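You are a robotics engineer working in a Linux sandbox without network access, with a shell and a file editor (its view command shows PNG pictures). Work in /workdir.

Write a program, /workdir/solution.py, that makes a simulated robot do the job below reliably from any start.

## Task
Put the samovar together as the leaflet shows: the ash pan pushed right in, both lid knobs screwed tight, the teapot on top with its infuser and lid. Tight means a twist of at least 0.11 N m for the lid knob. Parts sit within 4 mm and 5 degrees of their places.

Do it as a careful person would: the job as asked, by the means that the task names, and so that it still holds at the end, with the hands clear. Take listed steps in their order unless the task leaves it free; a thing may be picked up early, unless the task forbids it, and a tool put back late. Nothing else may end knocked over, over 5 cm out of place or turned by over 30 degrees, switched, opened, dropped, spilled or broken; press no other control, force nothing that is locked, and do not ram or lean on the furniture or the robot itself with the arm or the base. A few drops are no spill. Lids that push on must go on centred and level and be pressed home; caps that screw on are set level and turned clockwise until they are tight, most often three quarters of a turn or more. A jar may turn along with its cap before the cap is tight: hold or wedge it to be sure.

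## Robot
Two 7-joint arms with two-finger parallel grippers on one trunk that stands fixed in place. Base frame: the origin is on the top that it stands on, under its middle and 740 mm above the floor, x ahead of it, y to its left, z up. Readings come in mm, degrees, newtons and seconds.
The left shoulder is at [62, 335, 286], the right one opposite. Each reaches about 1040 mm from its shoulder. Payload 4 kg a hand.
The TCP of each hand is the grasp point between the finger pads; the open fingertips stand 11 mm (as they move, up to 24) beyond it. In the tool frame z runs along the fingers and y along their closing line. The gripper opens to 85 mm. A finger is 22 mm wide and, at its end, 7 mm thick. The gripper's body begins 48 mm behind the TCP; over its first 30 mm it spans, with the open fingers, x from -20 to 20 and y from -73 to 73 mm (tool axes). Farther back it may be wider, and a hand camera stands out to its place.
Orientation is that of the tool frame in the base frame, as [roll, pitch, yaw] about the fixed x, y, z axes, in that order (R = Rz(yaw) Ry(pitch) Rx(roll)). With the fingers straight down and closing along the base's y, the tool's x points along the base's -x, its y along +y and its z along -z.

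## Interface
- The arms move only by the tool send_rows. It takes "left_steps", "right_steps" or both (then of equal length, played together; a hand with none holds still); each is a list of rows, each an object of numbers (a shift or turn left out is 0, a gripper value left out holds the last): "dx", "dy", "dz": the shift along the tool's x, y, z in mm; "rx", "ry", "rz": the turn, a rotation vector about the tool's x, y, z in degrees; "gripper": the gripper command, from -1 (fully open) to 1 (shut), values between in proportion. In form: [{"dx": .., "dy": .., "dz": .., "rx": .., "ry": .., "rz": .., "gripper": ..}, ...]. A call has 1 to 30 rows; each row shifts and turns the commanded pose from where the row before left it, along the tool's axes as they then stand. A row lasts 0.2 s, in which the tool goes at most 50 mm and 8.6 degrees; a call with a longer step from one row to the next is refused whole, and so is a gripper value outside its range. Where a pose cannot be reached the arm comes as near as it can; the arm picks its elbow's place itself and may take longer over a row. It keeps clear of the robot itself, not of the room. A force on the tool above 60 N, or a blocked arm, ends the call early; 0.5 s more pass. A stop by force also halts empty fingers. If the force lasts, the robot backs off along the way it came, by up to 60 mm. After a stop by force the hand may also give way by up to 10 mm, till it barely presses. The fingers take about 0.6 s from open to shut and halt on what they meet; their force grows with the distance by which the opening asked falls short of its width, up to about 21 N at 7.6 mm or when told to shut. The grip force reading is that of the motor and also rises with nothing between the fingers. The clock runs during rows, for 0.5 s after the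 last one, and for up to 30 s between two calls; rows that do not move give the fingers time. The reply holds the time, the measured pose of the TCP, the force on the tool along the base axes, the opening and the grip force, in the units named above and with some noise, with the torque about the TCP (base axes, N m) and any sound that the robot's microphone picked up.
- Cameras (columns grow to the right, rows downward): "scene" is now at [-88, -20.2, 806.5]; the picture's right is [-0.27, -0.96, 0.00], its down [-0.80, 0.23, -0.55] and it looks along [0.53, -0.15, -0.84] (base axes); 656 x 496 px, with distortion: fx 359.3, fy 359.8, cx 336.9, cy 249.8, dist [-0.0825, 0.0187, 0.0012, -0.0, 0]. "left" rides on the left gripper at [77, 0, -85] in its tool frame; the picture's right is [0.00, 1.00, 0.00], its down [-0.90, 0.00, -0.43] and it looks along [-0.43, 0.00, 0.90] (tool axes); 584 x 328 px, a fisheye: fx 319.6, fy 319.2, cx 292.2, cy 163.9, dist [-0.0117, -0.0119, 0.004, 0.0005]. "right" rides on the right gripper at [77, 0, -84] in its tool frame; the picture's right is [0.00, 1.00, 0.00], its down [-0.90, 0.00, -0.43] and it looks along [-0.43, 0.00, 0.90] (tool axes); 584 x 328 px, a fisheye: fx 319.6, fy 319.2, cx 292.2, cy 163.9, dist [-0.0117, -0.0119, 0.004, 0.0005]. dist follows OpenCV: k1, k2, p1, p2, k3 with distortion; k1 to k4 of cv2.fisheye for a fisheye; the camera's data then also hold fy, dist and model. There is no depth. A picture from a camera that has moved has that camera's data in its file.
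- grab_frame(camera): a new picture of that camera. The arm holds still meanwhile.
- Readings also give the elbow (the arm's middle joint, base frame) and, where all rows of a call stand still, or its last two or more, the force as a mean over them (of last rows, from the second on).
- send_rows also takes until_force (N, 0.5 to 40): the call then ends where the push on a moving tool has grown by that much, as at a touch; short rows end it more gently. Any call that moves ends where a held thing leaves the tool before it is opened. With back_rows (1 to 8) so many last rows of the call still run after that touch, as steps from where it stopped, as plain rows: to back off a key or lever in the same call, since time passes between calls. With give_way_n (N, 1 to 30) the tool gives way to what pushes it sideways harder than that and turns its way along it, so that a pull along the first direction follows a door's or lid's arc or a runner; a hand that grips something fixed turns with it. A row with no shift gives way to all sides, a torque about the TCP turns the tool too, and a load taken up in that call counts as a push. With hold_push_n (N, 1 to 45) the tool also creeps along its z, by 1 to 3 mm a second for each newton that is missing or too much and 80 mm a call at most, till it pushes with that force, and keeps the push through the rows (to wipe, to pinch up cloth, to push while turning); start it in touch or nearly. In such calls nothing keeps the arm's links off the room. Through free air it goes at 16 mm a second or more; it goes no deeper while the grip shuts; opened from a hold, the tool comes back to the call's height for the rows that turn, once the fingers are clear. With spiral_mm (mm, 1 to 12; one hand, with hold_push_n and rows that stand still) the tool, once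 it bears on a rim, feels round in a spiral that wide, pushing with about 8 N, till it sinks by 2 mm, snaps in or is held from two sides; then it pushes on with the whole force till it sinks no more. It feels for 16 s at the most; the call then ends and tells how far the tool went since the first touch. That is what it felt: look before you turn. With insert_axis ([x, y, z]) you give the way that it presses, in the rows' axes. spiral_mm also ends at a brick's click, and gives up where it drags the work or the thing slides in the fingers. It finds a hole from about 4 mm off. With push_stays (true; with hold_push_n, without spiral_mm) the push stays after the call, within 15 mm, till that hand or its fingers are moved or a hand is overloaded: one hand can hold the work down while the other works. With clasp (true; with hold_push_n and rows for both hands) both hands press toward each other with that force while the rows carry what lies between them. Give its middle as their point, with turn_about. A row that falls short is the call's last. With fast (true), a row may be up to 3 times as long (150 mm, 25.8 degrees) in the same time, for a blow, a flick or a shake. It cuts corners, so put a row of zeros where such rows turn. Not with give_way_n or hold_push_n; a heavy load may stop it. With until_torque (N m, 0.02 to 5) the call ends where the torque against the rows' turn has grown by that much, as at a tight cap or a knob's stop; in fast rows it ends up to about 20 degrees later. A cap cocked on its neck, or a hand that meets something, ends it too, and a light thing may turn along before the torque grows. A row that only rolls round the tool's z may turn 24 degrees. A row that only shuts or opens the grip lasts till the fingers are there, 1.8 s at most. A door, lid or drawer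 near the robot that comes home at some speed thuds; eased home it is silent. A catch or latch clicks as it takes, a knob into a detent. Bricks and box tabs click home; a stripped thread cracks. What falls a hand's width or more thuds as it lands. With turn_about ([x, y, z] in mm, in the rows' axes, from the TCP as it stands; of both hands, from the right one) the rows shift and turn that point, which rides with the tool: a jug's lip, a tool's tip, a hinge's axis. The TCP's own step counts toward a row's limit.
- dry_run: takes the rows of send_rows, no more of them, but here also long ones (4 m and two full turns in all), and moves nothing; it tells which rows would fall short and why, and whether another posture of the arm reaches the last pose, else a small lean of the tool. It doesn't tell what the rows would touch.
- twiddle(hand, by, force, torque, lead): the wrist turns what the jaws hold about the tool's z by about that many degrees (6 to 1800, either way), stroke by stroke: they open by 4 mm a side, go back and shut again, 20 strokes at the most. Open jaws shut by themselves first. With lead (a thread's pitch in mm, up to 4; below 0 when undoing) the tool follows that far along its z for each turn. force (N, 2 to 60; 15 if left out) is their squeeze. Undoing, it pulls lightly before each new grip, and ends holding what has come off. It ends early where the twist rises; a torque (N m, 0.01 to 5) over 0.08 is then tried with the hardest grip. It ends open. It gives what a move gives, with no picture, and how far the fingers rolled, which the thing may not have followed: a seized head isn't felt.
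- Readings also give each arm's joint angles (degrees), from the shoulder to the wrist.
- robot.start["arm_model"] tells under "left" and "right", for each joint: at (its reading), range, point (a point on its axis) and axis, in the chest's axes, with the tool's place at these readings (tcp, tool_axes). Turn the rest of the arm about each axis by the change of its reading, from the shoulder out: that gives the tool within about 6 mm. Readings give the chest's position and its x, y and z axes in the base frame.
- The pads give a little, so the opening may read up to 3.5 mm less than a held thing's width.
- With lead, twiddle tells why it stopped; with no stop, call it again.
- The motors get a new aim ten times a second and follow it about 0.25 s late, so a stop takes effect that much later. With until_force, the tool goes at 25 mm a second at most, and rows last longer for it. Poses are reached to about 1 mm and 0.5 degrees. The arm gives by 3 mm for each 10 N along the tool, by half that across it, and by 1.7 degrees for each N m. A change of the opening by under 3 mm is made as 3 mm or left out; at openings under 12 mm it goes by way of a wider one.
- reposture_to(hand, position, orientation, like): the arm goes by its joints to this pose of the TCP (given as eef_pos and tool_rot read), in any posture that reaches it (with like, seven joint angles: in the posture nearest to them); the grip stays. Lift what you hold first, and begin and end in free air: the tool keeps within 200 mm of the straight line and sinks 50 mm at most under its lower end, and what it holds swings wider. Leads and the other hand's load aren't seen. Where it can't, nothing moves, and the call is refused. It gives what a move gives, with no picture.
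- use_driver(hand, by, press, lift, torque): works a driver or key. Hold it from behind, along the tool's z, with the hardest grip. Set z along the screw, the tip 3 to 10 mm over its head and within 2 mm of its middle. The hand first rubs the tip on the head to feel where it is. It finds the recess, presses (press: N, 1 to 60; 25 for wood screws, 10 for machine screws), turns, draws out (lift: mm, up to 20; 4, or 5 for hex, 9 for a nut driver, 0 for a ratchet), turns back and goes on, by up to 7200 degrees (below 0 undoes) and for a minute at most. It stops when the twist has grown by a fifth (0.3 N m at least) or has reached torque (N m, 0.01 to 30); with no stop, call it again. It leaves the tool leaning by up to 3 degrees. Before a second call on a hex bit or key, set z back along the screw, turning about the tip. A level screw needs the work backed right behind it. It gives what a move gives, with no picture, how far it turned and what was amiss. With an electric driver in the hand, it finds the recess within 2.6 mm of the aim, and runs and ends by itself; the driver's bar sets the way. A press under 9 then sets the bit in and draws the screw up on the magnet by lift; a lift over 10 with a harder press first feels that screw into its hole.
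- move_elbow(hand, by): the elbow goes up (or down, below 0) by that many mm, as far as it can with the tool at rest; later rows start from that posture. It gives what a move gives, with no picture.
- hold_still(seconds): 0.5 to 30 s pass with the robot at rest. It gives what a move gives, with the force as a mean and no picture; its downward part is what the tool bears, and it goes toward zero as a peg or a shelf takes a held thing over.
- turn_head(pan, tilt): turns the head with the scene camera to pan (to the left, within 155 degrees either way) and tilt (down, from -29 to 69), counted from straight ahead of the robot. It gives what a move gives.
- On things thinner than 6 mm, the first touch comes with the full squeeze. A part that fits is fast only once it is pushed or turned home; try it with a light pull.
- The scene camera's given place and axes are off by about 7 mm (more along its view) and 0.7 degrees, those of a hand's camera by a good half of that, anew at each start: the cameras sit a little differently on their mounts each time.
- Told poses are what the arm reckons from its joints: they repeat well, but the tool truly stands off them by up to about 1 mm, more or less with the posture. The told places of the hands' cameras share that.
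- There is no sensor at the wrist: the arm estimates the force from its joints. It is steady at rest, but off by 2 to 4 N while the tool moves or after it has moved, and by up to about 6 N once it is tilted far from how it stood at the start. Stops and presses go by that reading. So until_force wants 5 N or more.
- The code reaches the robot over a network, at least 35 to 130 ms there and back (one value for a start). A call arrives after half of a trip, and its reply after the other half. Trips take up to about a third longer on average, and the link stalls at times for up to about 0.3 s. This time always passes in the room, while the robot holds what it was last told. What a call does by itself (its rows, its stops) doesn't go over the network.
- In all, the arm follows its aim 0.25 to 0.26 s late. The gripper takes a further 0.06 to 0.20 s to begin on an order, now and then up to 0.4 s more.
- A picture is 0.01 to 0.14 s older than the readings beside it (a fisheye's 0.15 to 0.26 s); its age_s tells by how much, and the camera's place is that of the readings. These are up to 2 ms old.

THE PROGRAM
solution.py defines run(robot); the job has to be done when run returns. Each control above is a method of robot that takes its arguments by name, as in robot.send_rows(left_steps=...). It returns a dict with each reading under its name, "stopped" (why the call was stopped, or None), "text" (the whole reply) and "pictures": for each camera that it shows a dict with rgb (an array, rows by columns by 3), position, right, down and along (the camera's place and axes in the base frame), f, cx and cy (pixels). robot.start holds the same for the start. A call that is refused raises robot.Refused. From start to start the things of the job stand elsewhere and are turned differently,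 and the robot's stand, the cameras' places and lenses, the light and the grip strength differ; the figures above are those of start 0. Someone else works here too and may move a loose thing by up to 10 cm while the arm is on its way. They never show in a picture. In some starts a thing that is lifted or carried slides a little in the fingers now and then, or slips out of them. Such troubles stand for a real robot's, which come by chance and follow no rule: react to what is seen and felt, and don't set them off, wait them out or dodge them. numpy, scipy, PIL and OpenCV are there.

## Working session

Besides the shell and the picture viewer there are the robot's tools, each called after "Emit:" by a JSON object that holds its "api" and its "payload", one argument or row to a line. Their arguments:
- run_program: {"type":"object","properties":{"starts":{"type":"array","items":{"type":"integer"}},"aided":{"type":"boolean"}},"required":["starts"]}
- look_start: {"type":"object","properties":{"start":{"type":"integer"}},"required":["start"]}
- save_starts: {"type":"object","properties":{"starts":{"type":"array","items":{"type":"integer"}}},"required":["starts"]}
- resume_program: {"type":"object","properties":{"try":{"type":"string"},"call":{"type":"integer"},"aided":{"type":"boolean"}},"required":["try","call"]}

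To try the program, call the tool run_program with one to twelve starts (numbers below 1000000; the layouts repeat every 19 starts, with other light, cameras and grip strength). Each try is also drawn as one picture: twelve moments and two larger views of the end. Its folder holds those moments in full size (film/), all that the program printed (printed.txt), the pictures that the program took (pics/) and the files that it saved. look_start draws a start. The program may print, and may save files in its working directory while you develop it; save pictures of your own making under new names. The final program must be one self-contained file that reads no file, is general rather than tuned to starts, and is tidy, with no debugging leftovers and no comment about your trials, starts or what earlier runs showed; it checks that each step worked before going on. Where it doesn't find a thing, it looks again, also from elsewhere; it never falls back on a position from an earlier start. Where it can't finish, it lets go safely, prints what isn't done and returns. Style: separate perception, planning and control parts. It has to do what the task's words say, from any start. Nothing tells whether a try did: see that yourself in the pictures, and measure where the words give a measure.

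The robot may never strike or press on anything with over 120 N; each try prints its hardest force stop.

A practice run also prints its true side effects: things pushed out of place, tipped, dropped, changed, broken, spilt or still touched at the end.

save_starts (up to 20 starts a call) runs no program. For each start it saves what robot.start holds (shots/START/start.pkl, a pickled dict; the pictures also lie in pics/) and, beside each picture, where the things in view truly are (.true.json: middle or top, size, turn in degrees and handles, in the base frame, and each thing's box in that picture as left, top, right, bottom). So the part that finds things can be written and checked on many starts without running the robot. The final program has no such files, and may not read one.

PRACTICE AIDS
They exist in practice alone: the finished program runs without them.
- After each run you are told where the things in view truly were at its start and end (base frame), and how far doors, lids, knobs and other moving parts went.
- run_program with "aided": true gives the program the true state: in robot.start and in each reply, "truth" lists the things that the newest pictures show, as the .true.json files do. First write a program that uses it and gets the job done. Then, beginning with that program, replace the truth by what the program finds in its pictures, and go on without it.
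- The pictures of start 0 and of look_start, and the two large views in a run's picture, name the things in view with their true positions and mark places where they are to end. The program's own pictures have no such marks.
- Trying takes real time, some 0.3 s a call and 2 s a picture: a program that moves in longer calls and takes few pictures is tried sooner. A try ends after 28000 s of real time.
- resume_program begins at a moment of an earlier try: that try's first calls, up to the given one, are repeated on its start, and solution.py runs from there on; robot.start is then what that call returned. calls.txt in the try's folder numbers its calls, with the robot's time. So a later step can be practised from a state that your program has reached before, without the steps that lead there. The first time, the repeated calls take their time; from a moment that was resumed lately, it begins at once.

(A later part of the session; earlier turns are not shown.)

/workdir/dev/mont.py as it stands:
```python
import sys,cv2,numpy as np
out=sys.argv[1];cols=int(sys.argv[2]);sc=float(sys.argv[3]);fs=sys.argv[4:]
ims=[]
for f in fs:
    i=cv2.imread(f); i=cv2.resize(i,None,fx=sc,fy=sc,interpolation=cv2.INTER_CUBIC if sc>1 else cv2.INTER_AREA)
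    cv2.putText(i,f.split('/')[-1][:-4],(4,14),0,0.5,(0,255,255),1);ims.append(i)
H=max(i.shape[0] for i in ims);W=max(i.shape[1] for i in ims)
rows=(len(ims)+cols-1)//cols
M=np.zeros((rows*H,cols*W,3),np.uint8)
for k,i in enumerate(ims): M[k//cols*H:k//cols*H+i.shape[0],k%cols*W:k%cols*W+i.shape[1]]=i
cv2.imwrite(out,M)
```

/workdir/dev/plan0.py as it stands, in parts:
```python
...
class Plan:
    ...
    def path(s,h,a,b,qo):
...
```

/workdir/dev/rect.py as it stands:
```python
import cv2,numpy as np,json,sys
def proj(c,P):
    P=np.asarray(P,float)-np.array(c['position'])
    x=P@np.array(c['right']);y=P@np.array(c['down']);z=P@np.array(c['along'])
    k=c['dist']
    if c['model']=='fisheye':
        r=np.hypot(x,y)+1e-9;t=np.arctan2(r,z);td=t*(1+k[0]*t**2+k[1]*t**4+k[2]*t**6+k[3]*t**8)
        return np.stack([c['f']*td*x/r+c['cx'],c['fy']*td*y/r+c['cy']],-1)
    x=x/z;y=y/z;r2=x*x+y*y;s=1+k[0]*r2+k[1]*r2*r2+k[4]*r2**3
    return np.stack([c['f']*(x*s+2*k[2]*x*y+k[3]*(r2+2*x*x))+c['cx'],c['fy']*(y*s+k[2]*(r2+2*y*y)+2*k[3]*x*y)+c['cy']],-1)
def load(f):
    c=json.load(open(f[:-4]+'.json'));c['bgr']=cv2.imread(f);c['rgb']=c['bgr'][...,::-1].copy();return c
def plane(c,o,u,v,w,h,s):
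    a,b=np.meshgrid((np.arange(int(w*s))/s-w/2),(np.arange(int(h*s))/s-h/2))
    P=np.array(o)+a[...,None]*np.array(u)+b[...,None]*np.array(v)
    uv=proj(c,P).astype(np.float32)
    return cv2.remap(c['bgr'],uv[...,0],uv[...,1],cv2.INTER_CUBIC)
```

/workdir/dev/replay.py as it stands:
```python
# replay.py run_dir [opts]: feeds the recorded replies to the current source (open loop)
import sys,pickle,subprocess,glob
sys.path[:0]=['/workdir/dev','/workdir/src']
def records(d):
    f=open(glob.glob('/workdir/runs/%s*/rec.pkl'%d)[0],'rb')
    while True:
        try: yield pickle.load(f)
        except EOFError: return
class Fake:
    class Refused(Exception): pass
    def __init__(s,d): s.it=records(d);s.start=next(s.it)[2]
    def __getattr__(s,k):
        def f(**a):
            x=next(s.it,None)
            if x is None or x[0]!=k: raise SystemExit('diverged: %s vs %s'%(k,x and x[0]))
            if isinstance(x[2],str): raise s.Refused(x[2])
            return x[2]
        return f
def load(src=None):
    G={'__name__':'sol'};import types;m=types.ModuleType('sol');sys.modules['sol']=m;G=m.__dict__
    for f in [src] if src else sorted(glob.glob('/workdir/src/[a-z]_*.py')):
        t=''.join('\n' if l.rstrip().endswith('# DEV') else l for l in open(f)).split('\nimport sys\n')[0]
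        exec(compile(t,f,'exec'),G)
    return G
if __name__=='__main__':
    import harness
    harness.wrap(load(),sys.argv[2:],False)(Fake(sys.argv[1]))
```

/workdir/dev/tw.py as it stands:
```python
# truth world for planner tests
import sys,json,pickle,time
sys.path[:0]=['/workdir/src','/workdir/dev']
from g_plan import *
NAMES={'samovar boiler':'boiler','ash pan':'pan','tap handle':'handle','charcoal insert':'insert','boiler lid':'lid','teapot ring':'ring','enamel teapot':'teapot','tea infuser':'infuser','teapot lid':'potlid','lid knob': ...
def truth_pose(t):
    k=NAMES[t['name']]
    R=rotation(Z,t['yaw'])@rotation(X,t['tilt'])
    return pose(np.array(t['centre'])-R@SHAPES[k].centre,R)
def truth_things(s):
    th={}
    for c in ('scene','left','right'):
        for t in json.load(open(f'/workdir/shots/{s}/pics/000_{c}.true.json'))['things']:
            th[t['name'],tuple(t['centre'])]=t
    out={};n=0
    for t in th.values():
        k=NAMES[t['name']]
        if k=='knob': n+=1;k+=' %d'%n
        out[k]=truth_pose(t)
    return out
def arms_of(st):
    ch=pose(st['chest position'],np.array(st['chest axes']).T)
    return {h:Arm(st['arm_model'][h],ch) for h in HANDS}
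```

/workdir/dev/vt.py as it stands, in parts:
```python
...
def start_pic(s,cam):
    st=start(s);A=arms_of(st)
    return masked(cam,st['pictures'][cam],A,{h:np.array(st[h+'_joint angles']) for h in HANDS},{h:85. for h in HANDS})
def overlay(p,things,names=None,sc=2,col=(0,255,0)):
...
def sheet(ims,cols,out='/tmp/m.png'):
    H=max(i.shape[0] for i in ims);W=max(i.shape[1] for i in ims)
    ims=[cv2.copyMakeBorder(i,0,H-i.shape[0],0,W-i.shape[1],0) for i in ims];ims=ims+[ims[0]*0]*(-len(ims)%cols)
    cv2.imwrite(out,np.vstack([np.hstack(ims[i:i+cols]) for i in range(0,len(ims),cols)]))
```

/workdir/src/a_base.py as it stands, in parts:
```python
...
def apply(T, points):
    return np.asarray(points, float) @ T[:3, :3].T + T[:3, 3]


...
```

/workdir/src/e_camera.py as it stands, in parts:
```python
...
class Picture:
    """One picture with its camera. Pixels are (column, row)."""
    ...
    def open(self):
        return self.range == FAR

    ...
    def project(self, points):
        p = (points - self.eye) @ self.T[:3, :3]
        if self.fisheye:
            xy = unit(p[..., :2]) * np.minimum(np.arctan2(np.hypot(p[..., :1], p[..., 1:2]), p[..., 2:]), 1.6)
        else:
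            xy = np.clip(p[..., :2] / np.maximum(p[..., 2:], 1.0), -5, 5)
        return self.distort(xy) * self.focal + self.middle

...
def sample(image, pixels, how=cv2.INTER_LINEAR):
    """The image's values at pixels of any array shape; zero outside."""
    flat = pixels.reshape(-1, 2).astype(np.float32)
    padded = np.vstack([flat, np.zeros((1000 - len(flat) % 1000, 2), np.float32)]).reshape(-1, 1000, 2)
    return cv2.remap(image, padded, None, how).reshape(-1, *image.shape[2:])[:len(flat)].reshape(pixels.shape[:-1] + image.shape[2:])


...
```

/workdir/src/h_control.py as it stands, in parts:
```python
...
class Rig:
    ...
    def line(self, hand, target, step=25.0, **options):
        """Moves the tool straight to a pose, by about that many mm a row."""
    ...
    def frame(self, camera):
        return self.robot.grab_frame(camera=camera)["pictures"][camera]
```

```bash
cd /workdir && ls runs/012_start4/pics/*.png | tail -9 && python3 dev/mont.py /tmp/m.png 2 1.5 $(ls runs/012_start4/pics/*.png | tail -9 | head -4); python3 dev/mont.py /tmp/m2.png 2 1.5 $(ls runs/012_start4/pics/*.png | tail -4); cat dev/measure.py dev/params.py dev/fit1.py
```

```text
runs/012_start4/pics/038_right.png
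runs/012_start4/pics/044_right.png
runs/012_start4/pics/051_left.png
runs/012_start4/pics/056_left.png
runs/012_start4/pics/067_right.png
runs/012_start4/pics/076_left.png
runs/012_start4/pics/082_right.png
runs/012_start4/pics/089_left.png
runs/012_start4/pics/094_left.png
import sys;sys.path[:0]=['/workdir/src','/workdir/dev']
from params import *
import rect,json,glob,pickle
class V:
    def __init__(s,f):
        s.c=c=rect.load(f);s.name=f.split('/')[-1][:-4];s.cam=f.split('/')[-3]+s.name[3:]
        s.T0=pose(c['position'],Rotation.from_matrix(np.array([c['right'],c['down'],c['along']]).T).as_matrix());s.T=s.T0
        s.img=cv2.GaussianBlur((c['rgb'].astype(np.float32)/255)**2.2,(0,0),0.6)
        s.mask=np.ones(s.img.shape[:2],np.uint8)
        if c['model']=='fisheye':
            for poly in ([(168,210),(196,212),(196,262),(165,328),(25,328),(55,280),(125,275)],[(392,212),(428,212),(470,280),(535,280),(560,328),(425,328),(392,262)]):
                cv2.fillPoly(s.mask,[np.array(poly)],0)
        s.mask=cv2.erode(s.mask,np.ones((7,7),np.uint8),borderValue=0)
    def proj(s,P):
        c=dict(s.c,position=s.T[:3,3],right=s.T[:3,0],down=s.T[:3,1],along=s.T[:3,2]);return rect.proj(c,P)
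def outline(v,shape,T,others=(),sp=3.0):
    eye=v.T[:3,3];e=apply(inverse(T),eye)
    mm=np.linalg.norm(e-shape.centre)/v.c['f']
    P,t=shape.edges(e,sp*mm);idx=np.arange(len(P))
    W=apply(T,P);uv=v.proj(W);H,Wd=v.mask.shape
    ok=(uv[:,0]>0)&(uv[:,0]<Wd-1)&(uv[:,1]>0)&(uv[:,1]<H-1)
    ok[ok]=v.mask[uv[ok,1].astype(int),uv[ok,0].astype(int)]>0
    P,t,idx=P[ok],t[ok],idx[ok];d=np.linalg.norm(P-e,axis=1);ray=unit(P-e);side=unit(np.cross(ray,t))
    a=shape.cast(e,unit(ray+side*3e-4));b=shape.cast(e,unit(ray-side*3e-4))
    near=np.minimum(a[0],b[0])
    with np.errstate(invalid='ignore'):
        jump=~(np.abs(a[0]-b[0])<3)
    ok=(np.maximum(a[0],b[0])>d-1.5)&(np.abs(near-d)<5)&(jump|(a[1]!=b[1])|(np.sum(a[2]*b[2],1)<0.7))&(np.abs(np.sum(ray*t,1))<.95)
    for sh,To in others:
        I=inverse(To)@T
        ok&=sh.cast(apply(I,e),ray@I[:3,:3].T)[0]>d-1
    W=apply(T,P[ok]);uv=v.proj(W);tt=unit(v.proj(W+0.1*t[ok]@T[:3,:3].T)-uv)
    return P[ok],(idx[ok],e,sp*mm),W,uv,np.c_[tt[:,1],-tt[:,0]],((a[1]!=b[1])|jump)[ok]
def search(v,uv,n,R):
    s=np.arange(-R-1,R+1.01,0.5);Q=(uv[:,None]+n[:,None]*s[None,:,None]).astype(np.float32)
    tt=np.c_[-n[:,1],n[:,0]].astype(np.float32)[:,None]
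    pr=sum(cv2.remap(v.img,(Q+k*tt)[...,0],(Q+k*tt)[...,1],cv2.INTER_LINEAR,borderMode=cv2.BORDER_REPLICATE) for k in (-1,0,1))/3
    g=np.linalg.norm(pr[:,2:]-pr[:,:-2],axis=2);s=s[1:-1];gam=255*g/2.2/(pr[:,1:-1].mean(2)+.005)**.545
    pk=(g[:,1:-1]>=g[:,:-2])&(g[:,1:-1]>g[:,2:])&(gam[:,1:-1]>8)
    sc=pk*np.sqrt(gam[:,1:-1])*np.exp(-.5*(s[1:-1]/(R*.6))**2)
    i=sc.argmax(1)+1;k=np.arange(len(g));a,b,c=g[k,i-1],g[k,i],g[k,i+1]
    return s[i]+0.25*(a-c)/np.minimum(a-2*b+c,-1e-9),np.where(sc.max(1)>0,gam[k,i],0)
def truth_pose(t,shape):
    R=rotation(Z,t['yaw'])@rotation(X,t['tilt'])
    return pose(np.array(t['centre'])-R@shape.centre,R)
def draw(v,things,k,sc=3,size=None):
    name,sh,T=things[k]
    P,t,W,uv,n,st=outline(v,sh,T,[(s,To) for j,(nm,s,To) in enumerate(things) if j!=k and j in v.own],2.0)
    c=v.proj(apply(T,sh.centre));h=np.abs(v.proj(apply(T,sh.hull))-c).max()*1.1
    S=size or 480;sc=S/2/h
    M=np.array([[sc,0,S/2-sc*c[0]],[0,sc,S/2-sc*c[1]]])
    im=cv2.warpAffine((255*(v.c['bgr']/255.)**.7).astype(np.uint8),M,(S,S),flags=cv2.INTER_CUBIC)
    for p,s_ in zip(uv@M[:,:2].T+M[:,2],st): cv2.circle(im,(int(p[0]*16),int(p[1]*16)),14,(0,255,0) if s_ else (255,0,255),-1,cv2.LINE_AA,4)
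    cv2.putText(im,v.name+' '+name,(3,14),0,.5,(0,255,255),1)
    return im
def sheet(ims,cols,out):
    ims=ims+[ims[0]*0]*(-len(ims)%cols)
    cv2.imwrite(out,np.vstack([np.hstack(ims[i:i+cols]) for i in range(0,len(ims),cols)]))

def bundle(vs,th,P,rounds=(5,4,3,2.5,2,2),fixed=(),maxd=330,only=None):
    import scipy.sparse as sp_
    cams={v.cam:np.eye(4) for v in vs};loc={id(v):np.eye(4) for v in vs}
    P0={n:dict(p) for n,p in P.items()}
    col={};n=0
    def slot(k,m):
        nonlocal n
        col[k]=n;n+=m
    for c in cams: slot(c,6)
    for v in vs: slot(id(v),6)
    for k in range(len(th)): slot(('t',k),3)
    for nm in P: slot(nm,len(P[nm]))
    def vec(T): return np.r_[T[:3,3],rotvec(T[:3,:3])]
    for R in rounds:
        H=np.zeros((n,n));g=np.zeros(n);res={}
        pert={nm:[B[nm](dict(P[nm],**{k:P[nm][k]+1e-4})) for k in P[nm]] for nm in {t[0] for t in th}}
        for v in vs:
            v.T=v.T0@cams[v.cam]@loc[id(v)]
            for k,(nm,sh,T) in enumerate(th):
                if np.linalg.norm(apply(T,sh.centre)-v.T[:3,3])>maxd or k not in v.own: continue
                Pl,(idx,e,sp),W,uv,nn,st=outline(v,sh,T,[(s,To) for j,(_,s,To) in enumerate(th) if j!=k and j in v.own])
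                if len(W)<10: continue
                off,stg=search(v,uv,nn,R)
                w=np.minimum(stg/40,1)*np.where(st,1,.4)/(1+(off/(R/4))**2)
                G=np.stack([np.sum((v.proj(W+.01*a)-uv)*nn,1)/.01 for a in np.eye(3)],1)
                Gc=G@v.T[:3,:3];Pc=apply(inverse(v.T),W)
                Jc=-np.c_[Gc,np.cross(Pc,Gc)*np.pi/180]
                Jt=np.c_[G[:,:2],np.cross(W-T[:3,3],G)[:,2]*np.pi/180]
                Js=np.zeros((len(W),len(P[nm])));base=sh.edges(e,sp)[0]
                for j,s2 in enumerate(pert[nm]):
                    Q=s2.edges(e,sp)[0]
                    if Q.shape==base.shape:
                        dd=(Q[idx]-Pl)/1e-4
                        if np.abs(dd).max()<30: Js[:,j]=np.sum(dd@T[:3,:3].T*G,1)
                J=np.c_[Jc,Jc,Jt,Js];c=np.r_[col[v.cam]+np.arange(6),col[id(v)]+np.arange(6),col['t',k]+np.arange(3),col[nm]+np.arange(Js.shape[1])]
                H[np.ix_(c,c)]+=J.T@(J*w[:,None]);g[c]+=J.T@(w*off);res.setdefault(nm,[]).append(np.abs(off[stg>20]))
        def prior(k,x,sig):
            c=col[k]+np.arange(len(x));H[c,c]+=1/np.array(sig)**2;g[c]-=x/np.array(sig)**2
        for c in cams: prior(c,vec(cams[c]),[3]*3+[.4]*3)
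        for v in vs: prior(id(v),vec(loc[id(v)]),[.15]*3+[.03]*3)
        for k in range(len(th)): prior(('t',k),np.zeros(3),[2,2,2])
        for nm in P: prior(nm,np.array([P[nm][k]-P0[nm][k] for k in P[nm]]),[.001 if (nm,k) in fixed else 1.5 for k in P[nm]])
        x=np.linalg.solve(H,g)
        def upd(T,d): return T@pose(d[:3],Rotation.from_rotvec(d[3:6],degrees=True).as_matrix())
        for c in cams: cams[c]=upd(cams[c],x[col[c]:])
        for v in vs: loc[id(v)]=upd(loc[id(v)],x[col[id(v)]:]);v.T=v.T0@cams[v.cam]@loc[id(v)]
        for nm in P:
            for j,k in enumerate(P[nm]): P[nm][k]+=x[col[nm]+j]
        for k,(nm,sh,T) in enumerate(th):
            d=x[col['t',k]:];th[k]=(nm,B[nm](P[nm]),pose(T[:3,3]+[d[0],d[1],0],rotation(Z,d[2])@T[:3,:3]))
        print(R,{k:round(float(np.median(np.concatenate(r))),2) for k,r in res.items()})
    for c in cams: print(c,np.round(vec(cams[c]),2))
    print('view rms',np.round(np.std([vec(l) for l in loc.values()],0),2))
    for nm in P: print(repr(nm)+':dict('+','.join('%s=%.1f'%kv for kv in P[nm].items())+'),')
from b_shape import *
# parametric shapes for measuring: name -> (defaults, builder)
def boiler(p):
    s=Shape();b=p['b']
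    s.box((-b,-b,p['zb0']),(-p['sw'],b,p['zb1']),BRASS)
    s.box((p['sw'],-b,p['zb0']),(b,b,p['zb1']),BRASS)
    s.box((-b,-b,p['s1']),(b,b,p['zb1']),BRASS).box((-b,-b,p['zb0']),(b,b,p['s0']),BRASS)
    s.box((-p['sw'],-b+.2,p['s0']),(p['sw'],b-1,p['s1']),HOLLOW).box((-b,b-1,p['zb0']),(b,b,p['zb1']),BRASS)
    s.lathe([(p['r0'],p['zb1'],COPPER),(p['r1'],p['z1'],COPPER),(p['r2'],p['z2'],COPPER),(p['r2'],p['z3'],COPPER),(p['r4'],p['z4'],COPPER),(p['r5'],p['zt'],COPPER),(p['r6'],p['zt'],IRON),(p['r6'],70,IRON),(p['r7'],p['z7'],STEEL),(p['rc'],p['z7'],STEEL),(p['rc'],180,STEEL),(p['rci'],180,HOLLOW),(p['rci'],60,HOLLOW),(0,60,HOLLOW)])
    zt=p['ztap'];xs=-p['xs']
    s.tube([(-65,0,zt),(xs,0,zt)],[p['rp'],p['rp']],BRASS)
    s.lathe([(0,p['zs0'],BRASS),(p['rs'],p['zs0'],BRASS),(p['rs'],p['zs1'],BRASS),(p['rsi'],p['zs1'],HOLLOW),(p['rsi'],zt+7.5,HOLLOW),(0,zt+7.5,HOLLOW)],(xs,0,0))
    s.tube([(xs,0,zt),(-p['x1'],0,p['zz1']),(-p['x2'],0,p['zz2']),(-p['x3'],0,p['zz3'])],[p['rq']]*4,BRASS)
    return s.done()
def lid(p):
    s=Shape().lathe([(p['rk'],0,COPPER),(p['rk'],p['z0'],COPPER),(p['R'],p['z0'],COPPER),(p['R'],p['z1'],COPPER),(p['rc'],p['z2'],COPPER),(p['rc'],p['z3'],COPPER),(p['ri'],p['z3'],COPPER),(p['ri'],p['z4'],COPPER),(p['rk']-2,p['z0'],COPPER),(p['rk']-2,0,COPPER),(p['rk'],0,COPPER)])
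    for x in (-p['xs'],p['xs']):
        s.lathe([(p['rb'],8,BRASS),(p['rb'],p['zb'],BRASS),(p['rs'],p['zb'],BRASS),(p['rs'],p['zs'],BRASS),(0,p['zs'],BRASS)],(x,0,0))
    return s.done()
def insert(p):
    return Shape().lathe([(0,0,IRON),(p['r0'],0,IRON),(p['r'],p['z0'],IRON),(p['r'],p['z1'],IRON),(p['R'],p['z1'],IRON),(p['R'],p['z2'],IRON),(p['R2'],p['H'],IRON),(p['ri'],p['H'],HOLLOW),(p['ri'],5,HOLLOW),(0,5,HOLLOW)]).done()
def ring(p):
    return Shape().lathe([(p['ri0'],0,BRASS),(p['R'],0,BRASS),(p['R'],p['H'],BRASS),(p['ri'],p['H'],BRASS),(p['ri0'],0,BRASS)]).done()
def infuser(p):
    return Shape().lathe([(0,0,STEEL),(p['r0'],0,STEEL),(p['r'],p['z0'],STEEL),(p['r'],p['z1'],STEEL),(p['R'],p['z1'],STEEL),(p['R'],p['H'],STEEL),(p['ri'],p['H'],IRON),(p['ri'],4,STEEL),(0,4,STEEL)]).done()
def potlid(p):
    return Shape().lathe([(0,0,TEAL),(p['r0'],0,TEAL),(p['r0'],p['z0'],TEAL),(p['R'],p['z0'],TEAL),(p['R'],p['z1'],TEAL),(p['r2'],p['z2'],TEAL),(p['rk'],p['z3'],BLACK),(p['rk'],p['z4'],BLACK),(p['rt'],p['H'],BLACK),(0,p['H'],BLACK)]).done()
def teapot(p):
    s=Shape().lathe([(0,0,TEAL),(p['rf'],0,TEAL),(p['rf'],p['zf'],TEAL),(p['r0'],p['zf'],TEAL),(p['r1'],p['z1'],CREAM),(p['r2'],p['z2'],TEAL),(p['r3'],p['z3'],TEAL),(p['r4'],p['z4'],TEAL),(p['r5'],p['z5'],TEAL),(p['rn'],p['z6'],TEAL),(p['rn'],p['H'],CREAM),(p['ri'],p['H'],ANY),(p['ri'],10,ANY),(0,10,ANY)])
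    s.tube([(-p['sx%d'%i],0,p['sz%d'%i]) for i in range(4)],[p['sr0'],p['sr0'],p['sr'],p['sr']],TEAL)
    s.tube([(p['hx%d'%i],0,p['hz%d'%i]) for i in range(6)],[p['hr']]*6,BLACK)
    return s.done()
def knob(p):
    return Shape().lathe([(0,8,HOLLOW),(p['ri'],8,HOLLOW),(p['ri'],0,BRASS),(p['rb'],0,BRASS),(p['rb'],p['z0'],BLACK),(p['r0'],p['z0'],BLACK),(p['R'],p['z1'],BLACK),(p['R'],p['z2'],BLACK),(p['rt'],p['H'],BLACK),(0,p['H'],BLACK)]).done()
def handle(p):
    s=Shape().lathe([(0,0,BRASS),(p['r0'],0,BRASS),(p['r'],p['z0'],BRASS),(p['r'],p['z1'],BRASS),(p['R'],p['z1'],BRASS),(p['R'],p['z2'],BRASS),(0,p['z2'],BRASS)])
    return s.box((-p['t'],-p['w'],p['z3']),(p['t'],p['w'],p['H']),BROWN).done()
def pan(p):
    s=Shape();w,t,L,H=p['w'],p['t'],p['L'],p['H'];z0=p['z0']
    s.box((-w,0,z0),(w,L,z0+2),BLACK).box((-w,0,z0),(-w+t,L,H),BLACK).box((w-t,0,z0),(w,L,H),BLACK).box((-w,L-t,z0),(w,L,H),BLACK).box((-w,0,z0),(w,t,H),BLACK)
    s.box((-p['nw'],L,p['n0']),(p['nw'],p['L2'],p['n1']),BLACK)
    s.box((-p['pw'],-p['pt'],p['pz0']),(p['pw'],0,p['pH']),BRASS).box((-p['hw'],-p['hl'],p['h0']),(p['hw'],-p['pt'],p['h1']),BROWN)
    return s.done()
def block(p):
    return Shape().box((-80,-22,0),(80,22,p['H']),WOOD).lathe([(p['R'],p['H'],WOOD),(p['R'],30,WOOD),(p['ri'],30,BROWN),(p['ri'],17,BROWN),(0,17,BROWN)],(-p['x'],0,0)).done()
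P={
'boiler':dict(b=70,zb0=8,zb1=43.0,sw=22.5,s0=13.0,s1=40,r0=58,r1=67,z1=55,r2=71.5,z2=70,z3=140,r4=72,z4=143,r5=70,zt=160,r6=67,r7=56,z7=50,rc=22.5,rci=19.5,ztap=75.0,xs=120,rp=7,zs0=63.0,rs=11,zs1=88,rsi=5.3,x1=145,zz1=75,x2=151,zz2=69,x3=152,zz3=54,rq=5),
'lid':dict(rk=65.0,z0=6,R=72.0,z1=8.5,rc=28,z2=15.5,z3=30,ri=24,z4=14,xs=54,rb=6.5,zb=20,rs=2.7,zs=32),
'insert':dict(r0=16,r=18.0,z0=2.4,z1=90,R=22.5,z2=101,R2=21.6,H=102,ri=15),
'ring':dict(ri0=24,R=29,H=32,ri=24.5),
'infuser':dict(r0=17.5,r=21,z0=5,z1=39,R=26,H=51,ri=19),
'potlid':dict(r0=16,z0=6,R=26,z1=8,r2=16.4,z2=12.0,rk=7.5,z3=14.1,z4=28,rt=5.0,H=31),
'teapot':dict(rf=23,zf=5,r0=29.7,r1=38,z1=17,r2=40,z2=25,r3=39.5,z3=37,r4=36,z4=47,r5=30,z5=56,rn=26,z6=60,H=72,ri=22,sx0=39,sz0=26.0,sx1=60,sz1=30.5,sx2=67,sz2=54.0,sx3=76,sz3=61.5,sr0=5,sr=5,hx0=27,hz0=50,hx1=49,hz1=52.3,hx2=58,hz2=47.7,hx3=61,hz3=37.9,hx4=56,hz4=23.8,hx5=35.0,hz5=20.8,hr=4),
'knob':dict(ri=3.5,rb=8.5,z0=11.5,r0=8.7,R=11,z1=14.5,z2=29,rt=8.0,H=33),
'handle':dict(r0=4,r=4.7,z0=1.5,z1=21.5,R=8,z2=24,t=3.8,w=15,z3=25.5,H=47),
'pan':dict(w=22,t=3,L=57,H=23,z0=0.3,pw=29,pt=3,pz0=0.3,pH=28,hw=7,hl=42,h0=8,h1=22.0,nw=20,L2=63,n0=2,n1=21),
'block':dict(H=16,R=10,ri=5.3,x=56),
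}
B=dict(boiler=boiler,lid=lid,insert=insert,ring=ring,infuser=infuser,potlid=potlid,teapot=teapot,knob=knob,handle=handle,pan=pan,block=block)
NAMES={'samovar boiler':'boiler','ash pan':'pan','tap handle':'handle','charcoal insert':'insert','boiler lid':'lid','teapot ring':'ring','enamel teapot':'teapot','tea infuser':'infuser','teapot lid':'potlid','lid knob':'knob','small parts block':'block','samovar leaflet':'leaflet'}
import sys;sys.path[:0]=['/workdir/src','/workdir/dev']
from measure import *
vs={};th=[];ix={}
for run,st,last in (('006_start17',17,999),('007_start9',9,80)):
    own=set()
    for f in sorted(glob.glob(f'runs/{run}/pics/*.png'))[3:]:
        k=f.split('/')[-1][:3]
        if int(k)<last: vs[st,k]=V(f);vs[st,k].own=own
    for t in json.load(open(f'shots/{st}/pics/000_scene.true.json'))['things']:
        n=NAMES[t['name']]
        if n=='leaflet':continue
        if t['centre'][:2]==[423,-8]: t['centre'][:2]=[415,60];t['yaw']=32
        sh=B[n](P[n]);own.add(len(th));ix[st,n]=len(th);th.append((n,sh,truth_pose(t,sh)))
bundle(list(vs.values()),th,P,rounds=(6,5,4,4,3,3,2.5,2,2,2),fixed={('pan','t'),('knob','ri'),('lid','rs'),('teapot','z1'),('teapot','ri'),('pan','z0')})
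for n,sh,T in th: print(n,np.round(apply(T,sh.centre),1),round(heading(T[:3,0]),1),np.round(np.ptp(sh.hull,axis=0),1),np.round(sh.centre,1))
pickle.dump((P,[(n,T) for n,_,T in th],{k:(v.T,v.own) for k,v in vs.items()}),open('dev/fit17.pkl','wb'))
L=[(9,'008','boiler'),(9,'077','boiler'),(17,'019','boiler'),(9,'048','lid'),(9,'013','pan'),(9,'026','pan'),(17,'243','teapot'),(17,'248','teapot')]
sheet([draw(vs[s,a],th,ix[s,b],size=500) for s,a,b in L],4,'pics/a.png')
```

View /tmp/m.png

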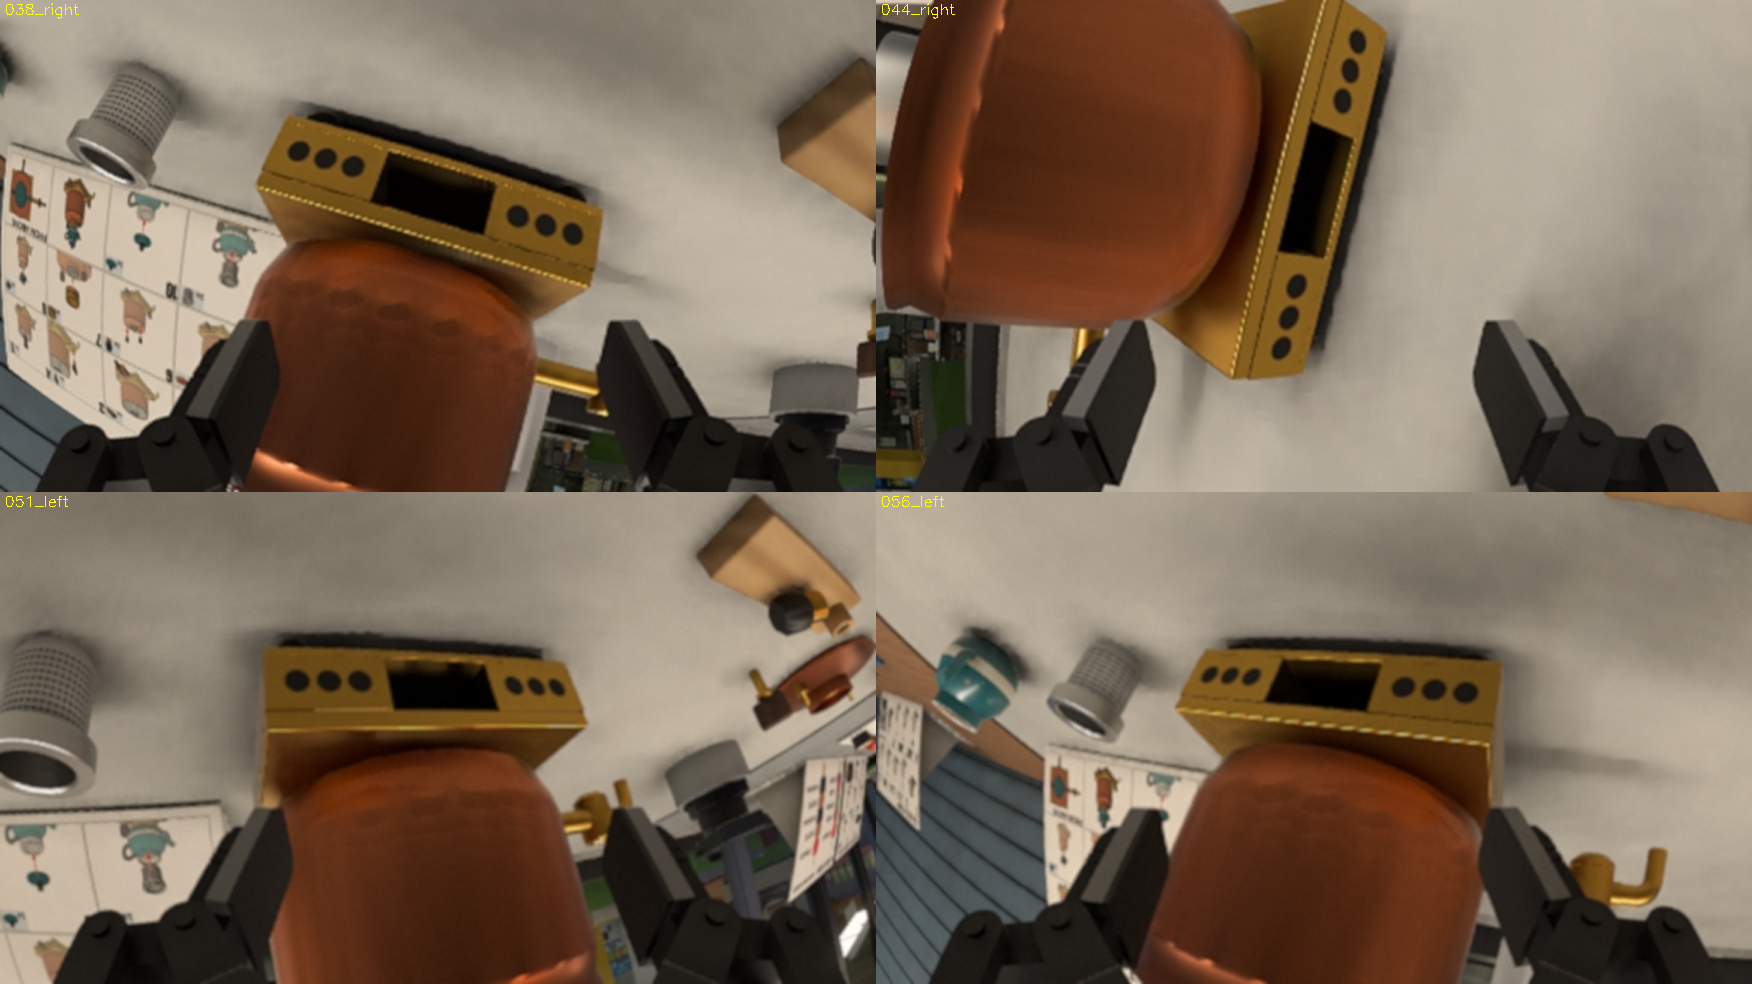

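View /tmp/m2.png

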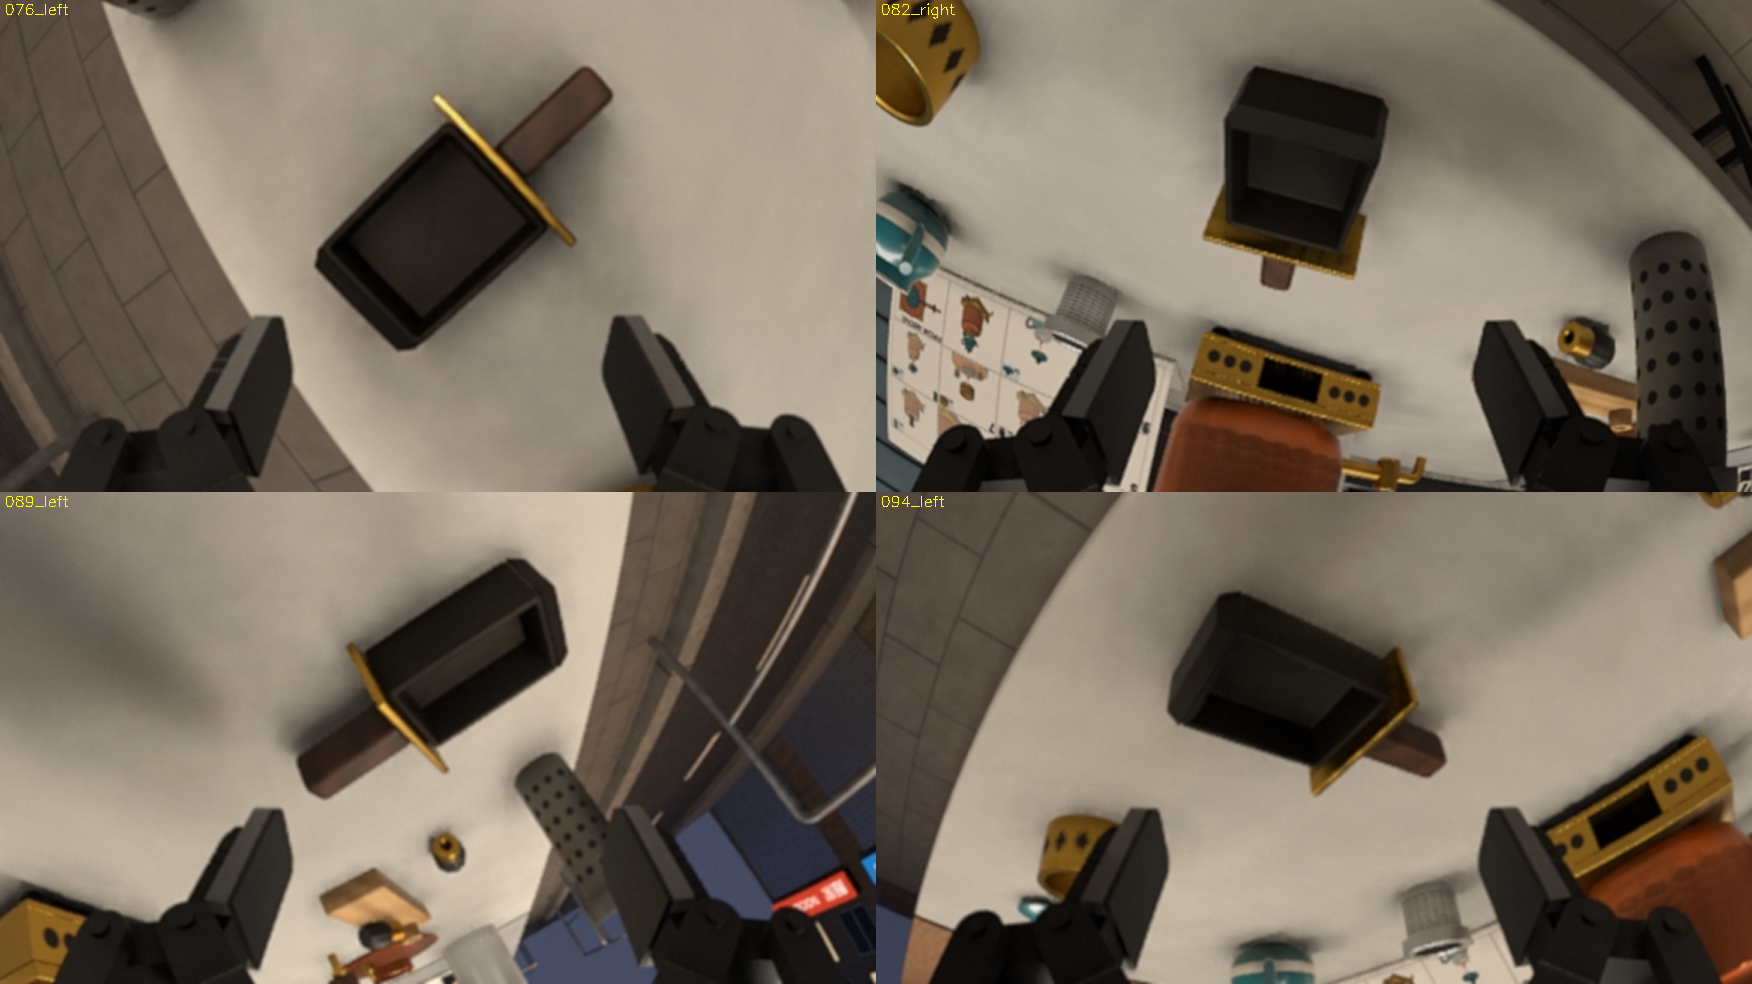

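```bash
cd /workdir && cat > /tmp/r1.py <<'E'
import sys;sys.path[:0]=['/workdir/dev','/workdir/src']
from vt import *
from replay import records
out,things,mounts=pickle.load(open('runs/012_start4/shots.pkl','rb'))
pics=[(a['camera'],r['pictures'][a['camera']]) for k,a,r in records('012') if k=='grab_frame'][-9:]
B=things['boiler'];ims=[];sc=9
for (tag,cam,T,told),(c,d) in list(zip(out,pics))[:5]:
    p=Picture(c,d,mounts[c])
    g=np.mgrid[52:-3:-1/sc,-80:80:1/sc].transpose(1,2,0)
    P=apply(B,np.stack([g[...,1],np.full(g.shape[:2],-70.),g[...,0]],-1))
    im=(255*sample(p.rgb,p.project(P),cv2.INTER_CUBIC).clip(0,1)[...,::-1]**.7).astype(np.uint8).copy()
    for z in range(0,51,5):
        cv2.line(im,(0,int((52-z)*sc)),(im.shape[1],int((52-z)*sc)),(255,255,0),1);cv2.putText(im,str(z),(2,int((52-z)*sc)),0,.5,(0,0,255),1)
    for x in (-70,-23,23,70): cv2.line(im,(int((80+x)*sc),0),(int((80+x)*sc),999),(255,255,0),1)
    ims.append(im)
sheet([ims[i] for i in (0,1,2,4)],1)
E
python3 /tmp/r1.py
```

```text
(no output)
```

View /tmp/m.png

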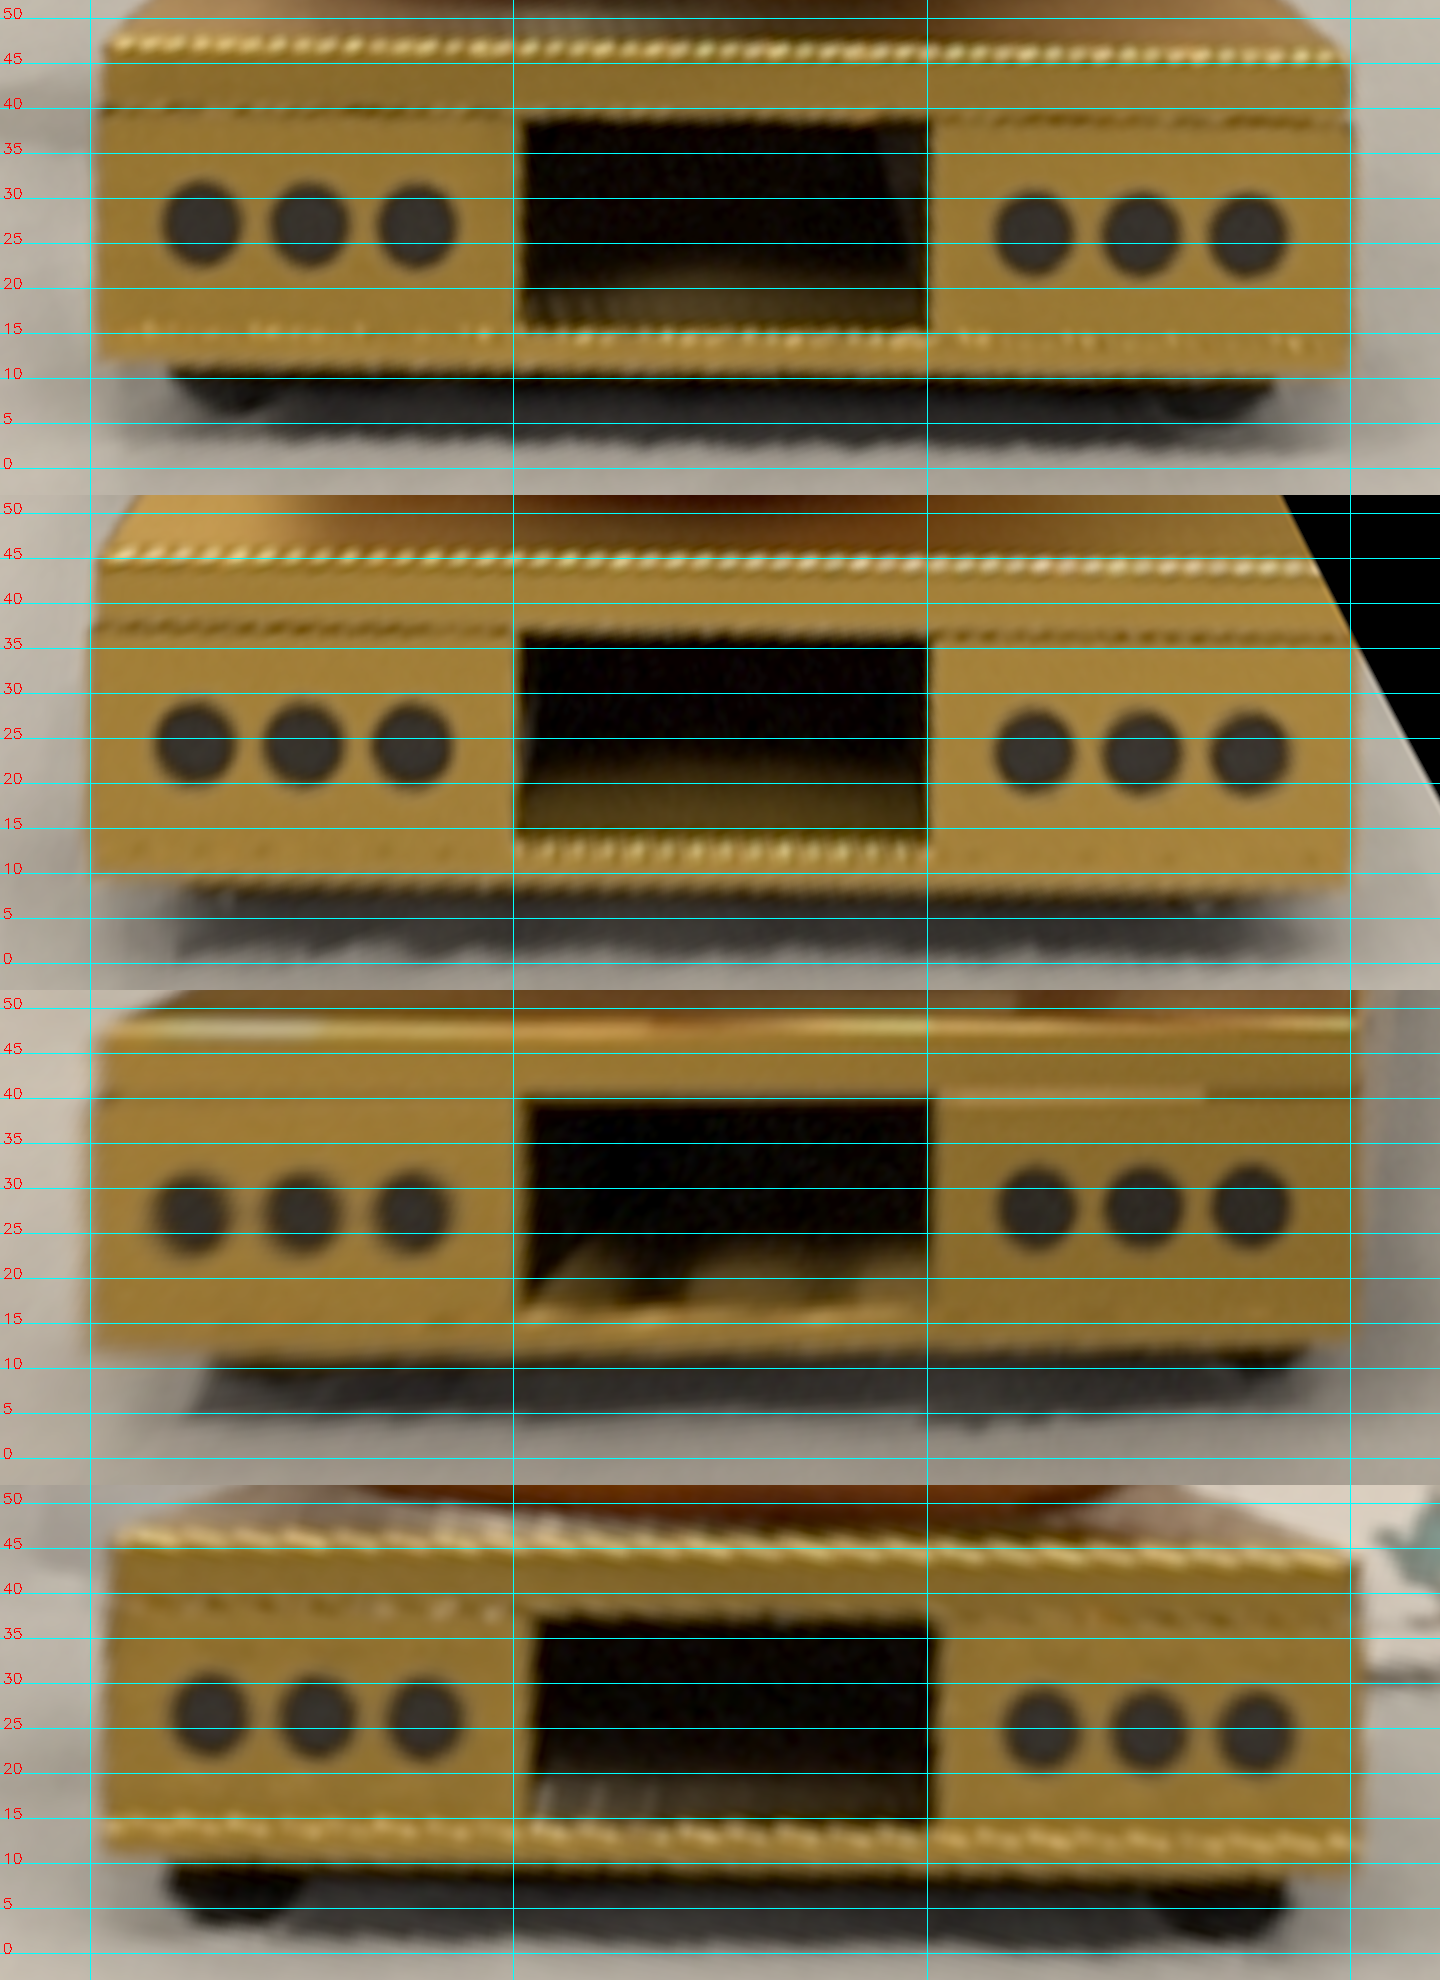

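```bash
cd /workdir && cat > /tmp/r2.py <<'E'
import sys;sys.path[:0]=['/workdir/dev','/workdir/src']
from vt import *
ims=[]
for f in ('runs/012_start4/pics/044_right.png','runs/012_start4/pics/089_left.png','shots/7/pics/000_left.png'):
    im=cv2.imread(f)
    for x0 in (110,380):
        c=im[200:328,x0:x0+95];ims.append(cv2.resize((255*(c/255.)**.6).astype(np.uint8),None,fx=6,fy=6,interpolation=cv2.INTER_CUBIC))
sheet([ims[i] for i in (0,2,4,1,3,5)],3)
E
python3 /tmp/r2.py; python3 -c "
import json;d=json.load(open('shots/7/pics/000_left.true.json'));print({k:(v if k!='things' else v[:1]) for k,v in d.items()});print(open('shots/7/pics/000_left.json').read())"; for s in 0 1 2 3 4 5; do python3 -c "
import json;d=json.load(open('shots/$s/pics/000_left.json'));print({k:d[k] for k in d if k in('f','fy','cx','cy','dist','width','height')})"; done
```

```text
{'time_s': 0.0, 'things': [{'name': 'samovar boiler', 'centre': [396.0, 111.0, 90.0], 'size': [229.0, 144.0, 180.0], 'yaw': -136.0, 'tilt': 0, 'foot_top_z': [0.0, 180.0], 'box': [-37, -85, 203, 144]}]}
{"position": [367.8, 312.4, 369.0], "right": [-0.0019, 1.0, 0.0013], "down": [0.9028, 0.0012, 0.4299], "along": [0.4299, 0.0021, -0.9028], "f": 319.6, "cx": 292.2, "cy": 163.9, "fy": 319.2, "dist": [-0.0117, -0.0119, 0.004, 0.0005], "model": "fisheye", "age_s": 0.258}
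{'f': 319.6, 'cx': 292.2, 'cy': 163.9, 'fy': 319.2, 'dist': [-0.0117, -0.0119, 0.004, 0.0005]}
{'f': 319.6, 'cx': 292.2, 'cy': 163.9, 'fy': 319.2, 'dist': [-0.0117, -0.0119, 0.004, 0.0005]}
{'f': 319.6, 'cx': 292.2, 'cy': 163.9, 'fy': 319.2, 'dist': [-0.0117, -0.0119, 0.004, 0.0005]}
{'f': 319.6, 'cx': 292.2, 'cy': 163.9, 'fy': 319.2, 'dist': [-0.0117, -0.0119, 0.004, 0.0005]}
{'f': 319.6, 'cx': 292.2, 'cy': 163.9, 'fy': 319.2, 'dist': [-0.0117, -0.0119, 0.004, 0.0005]}
{'f': 319.6, 'cx': 292.2, 'cy': 163.9, 'fy': 319.2, 'dist': [-0.0117, -0.0119, 0.004, 0.0005]}
```

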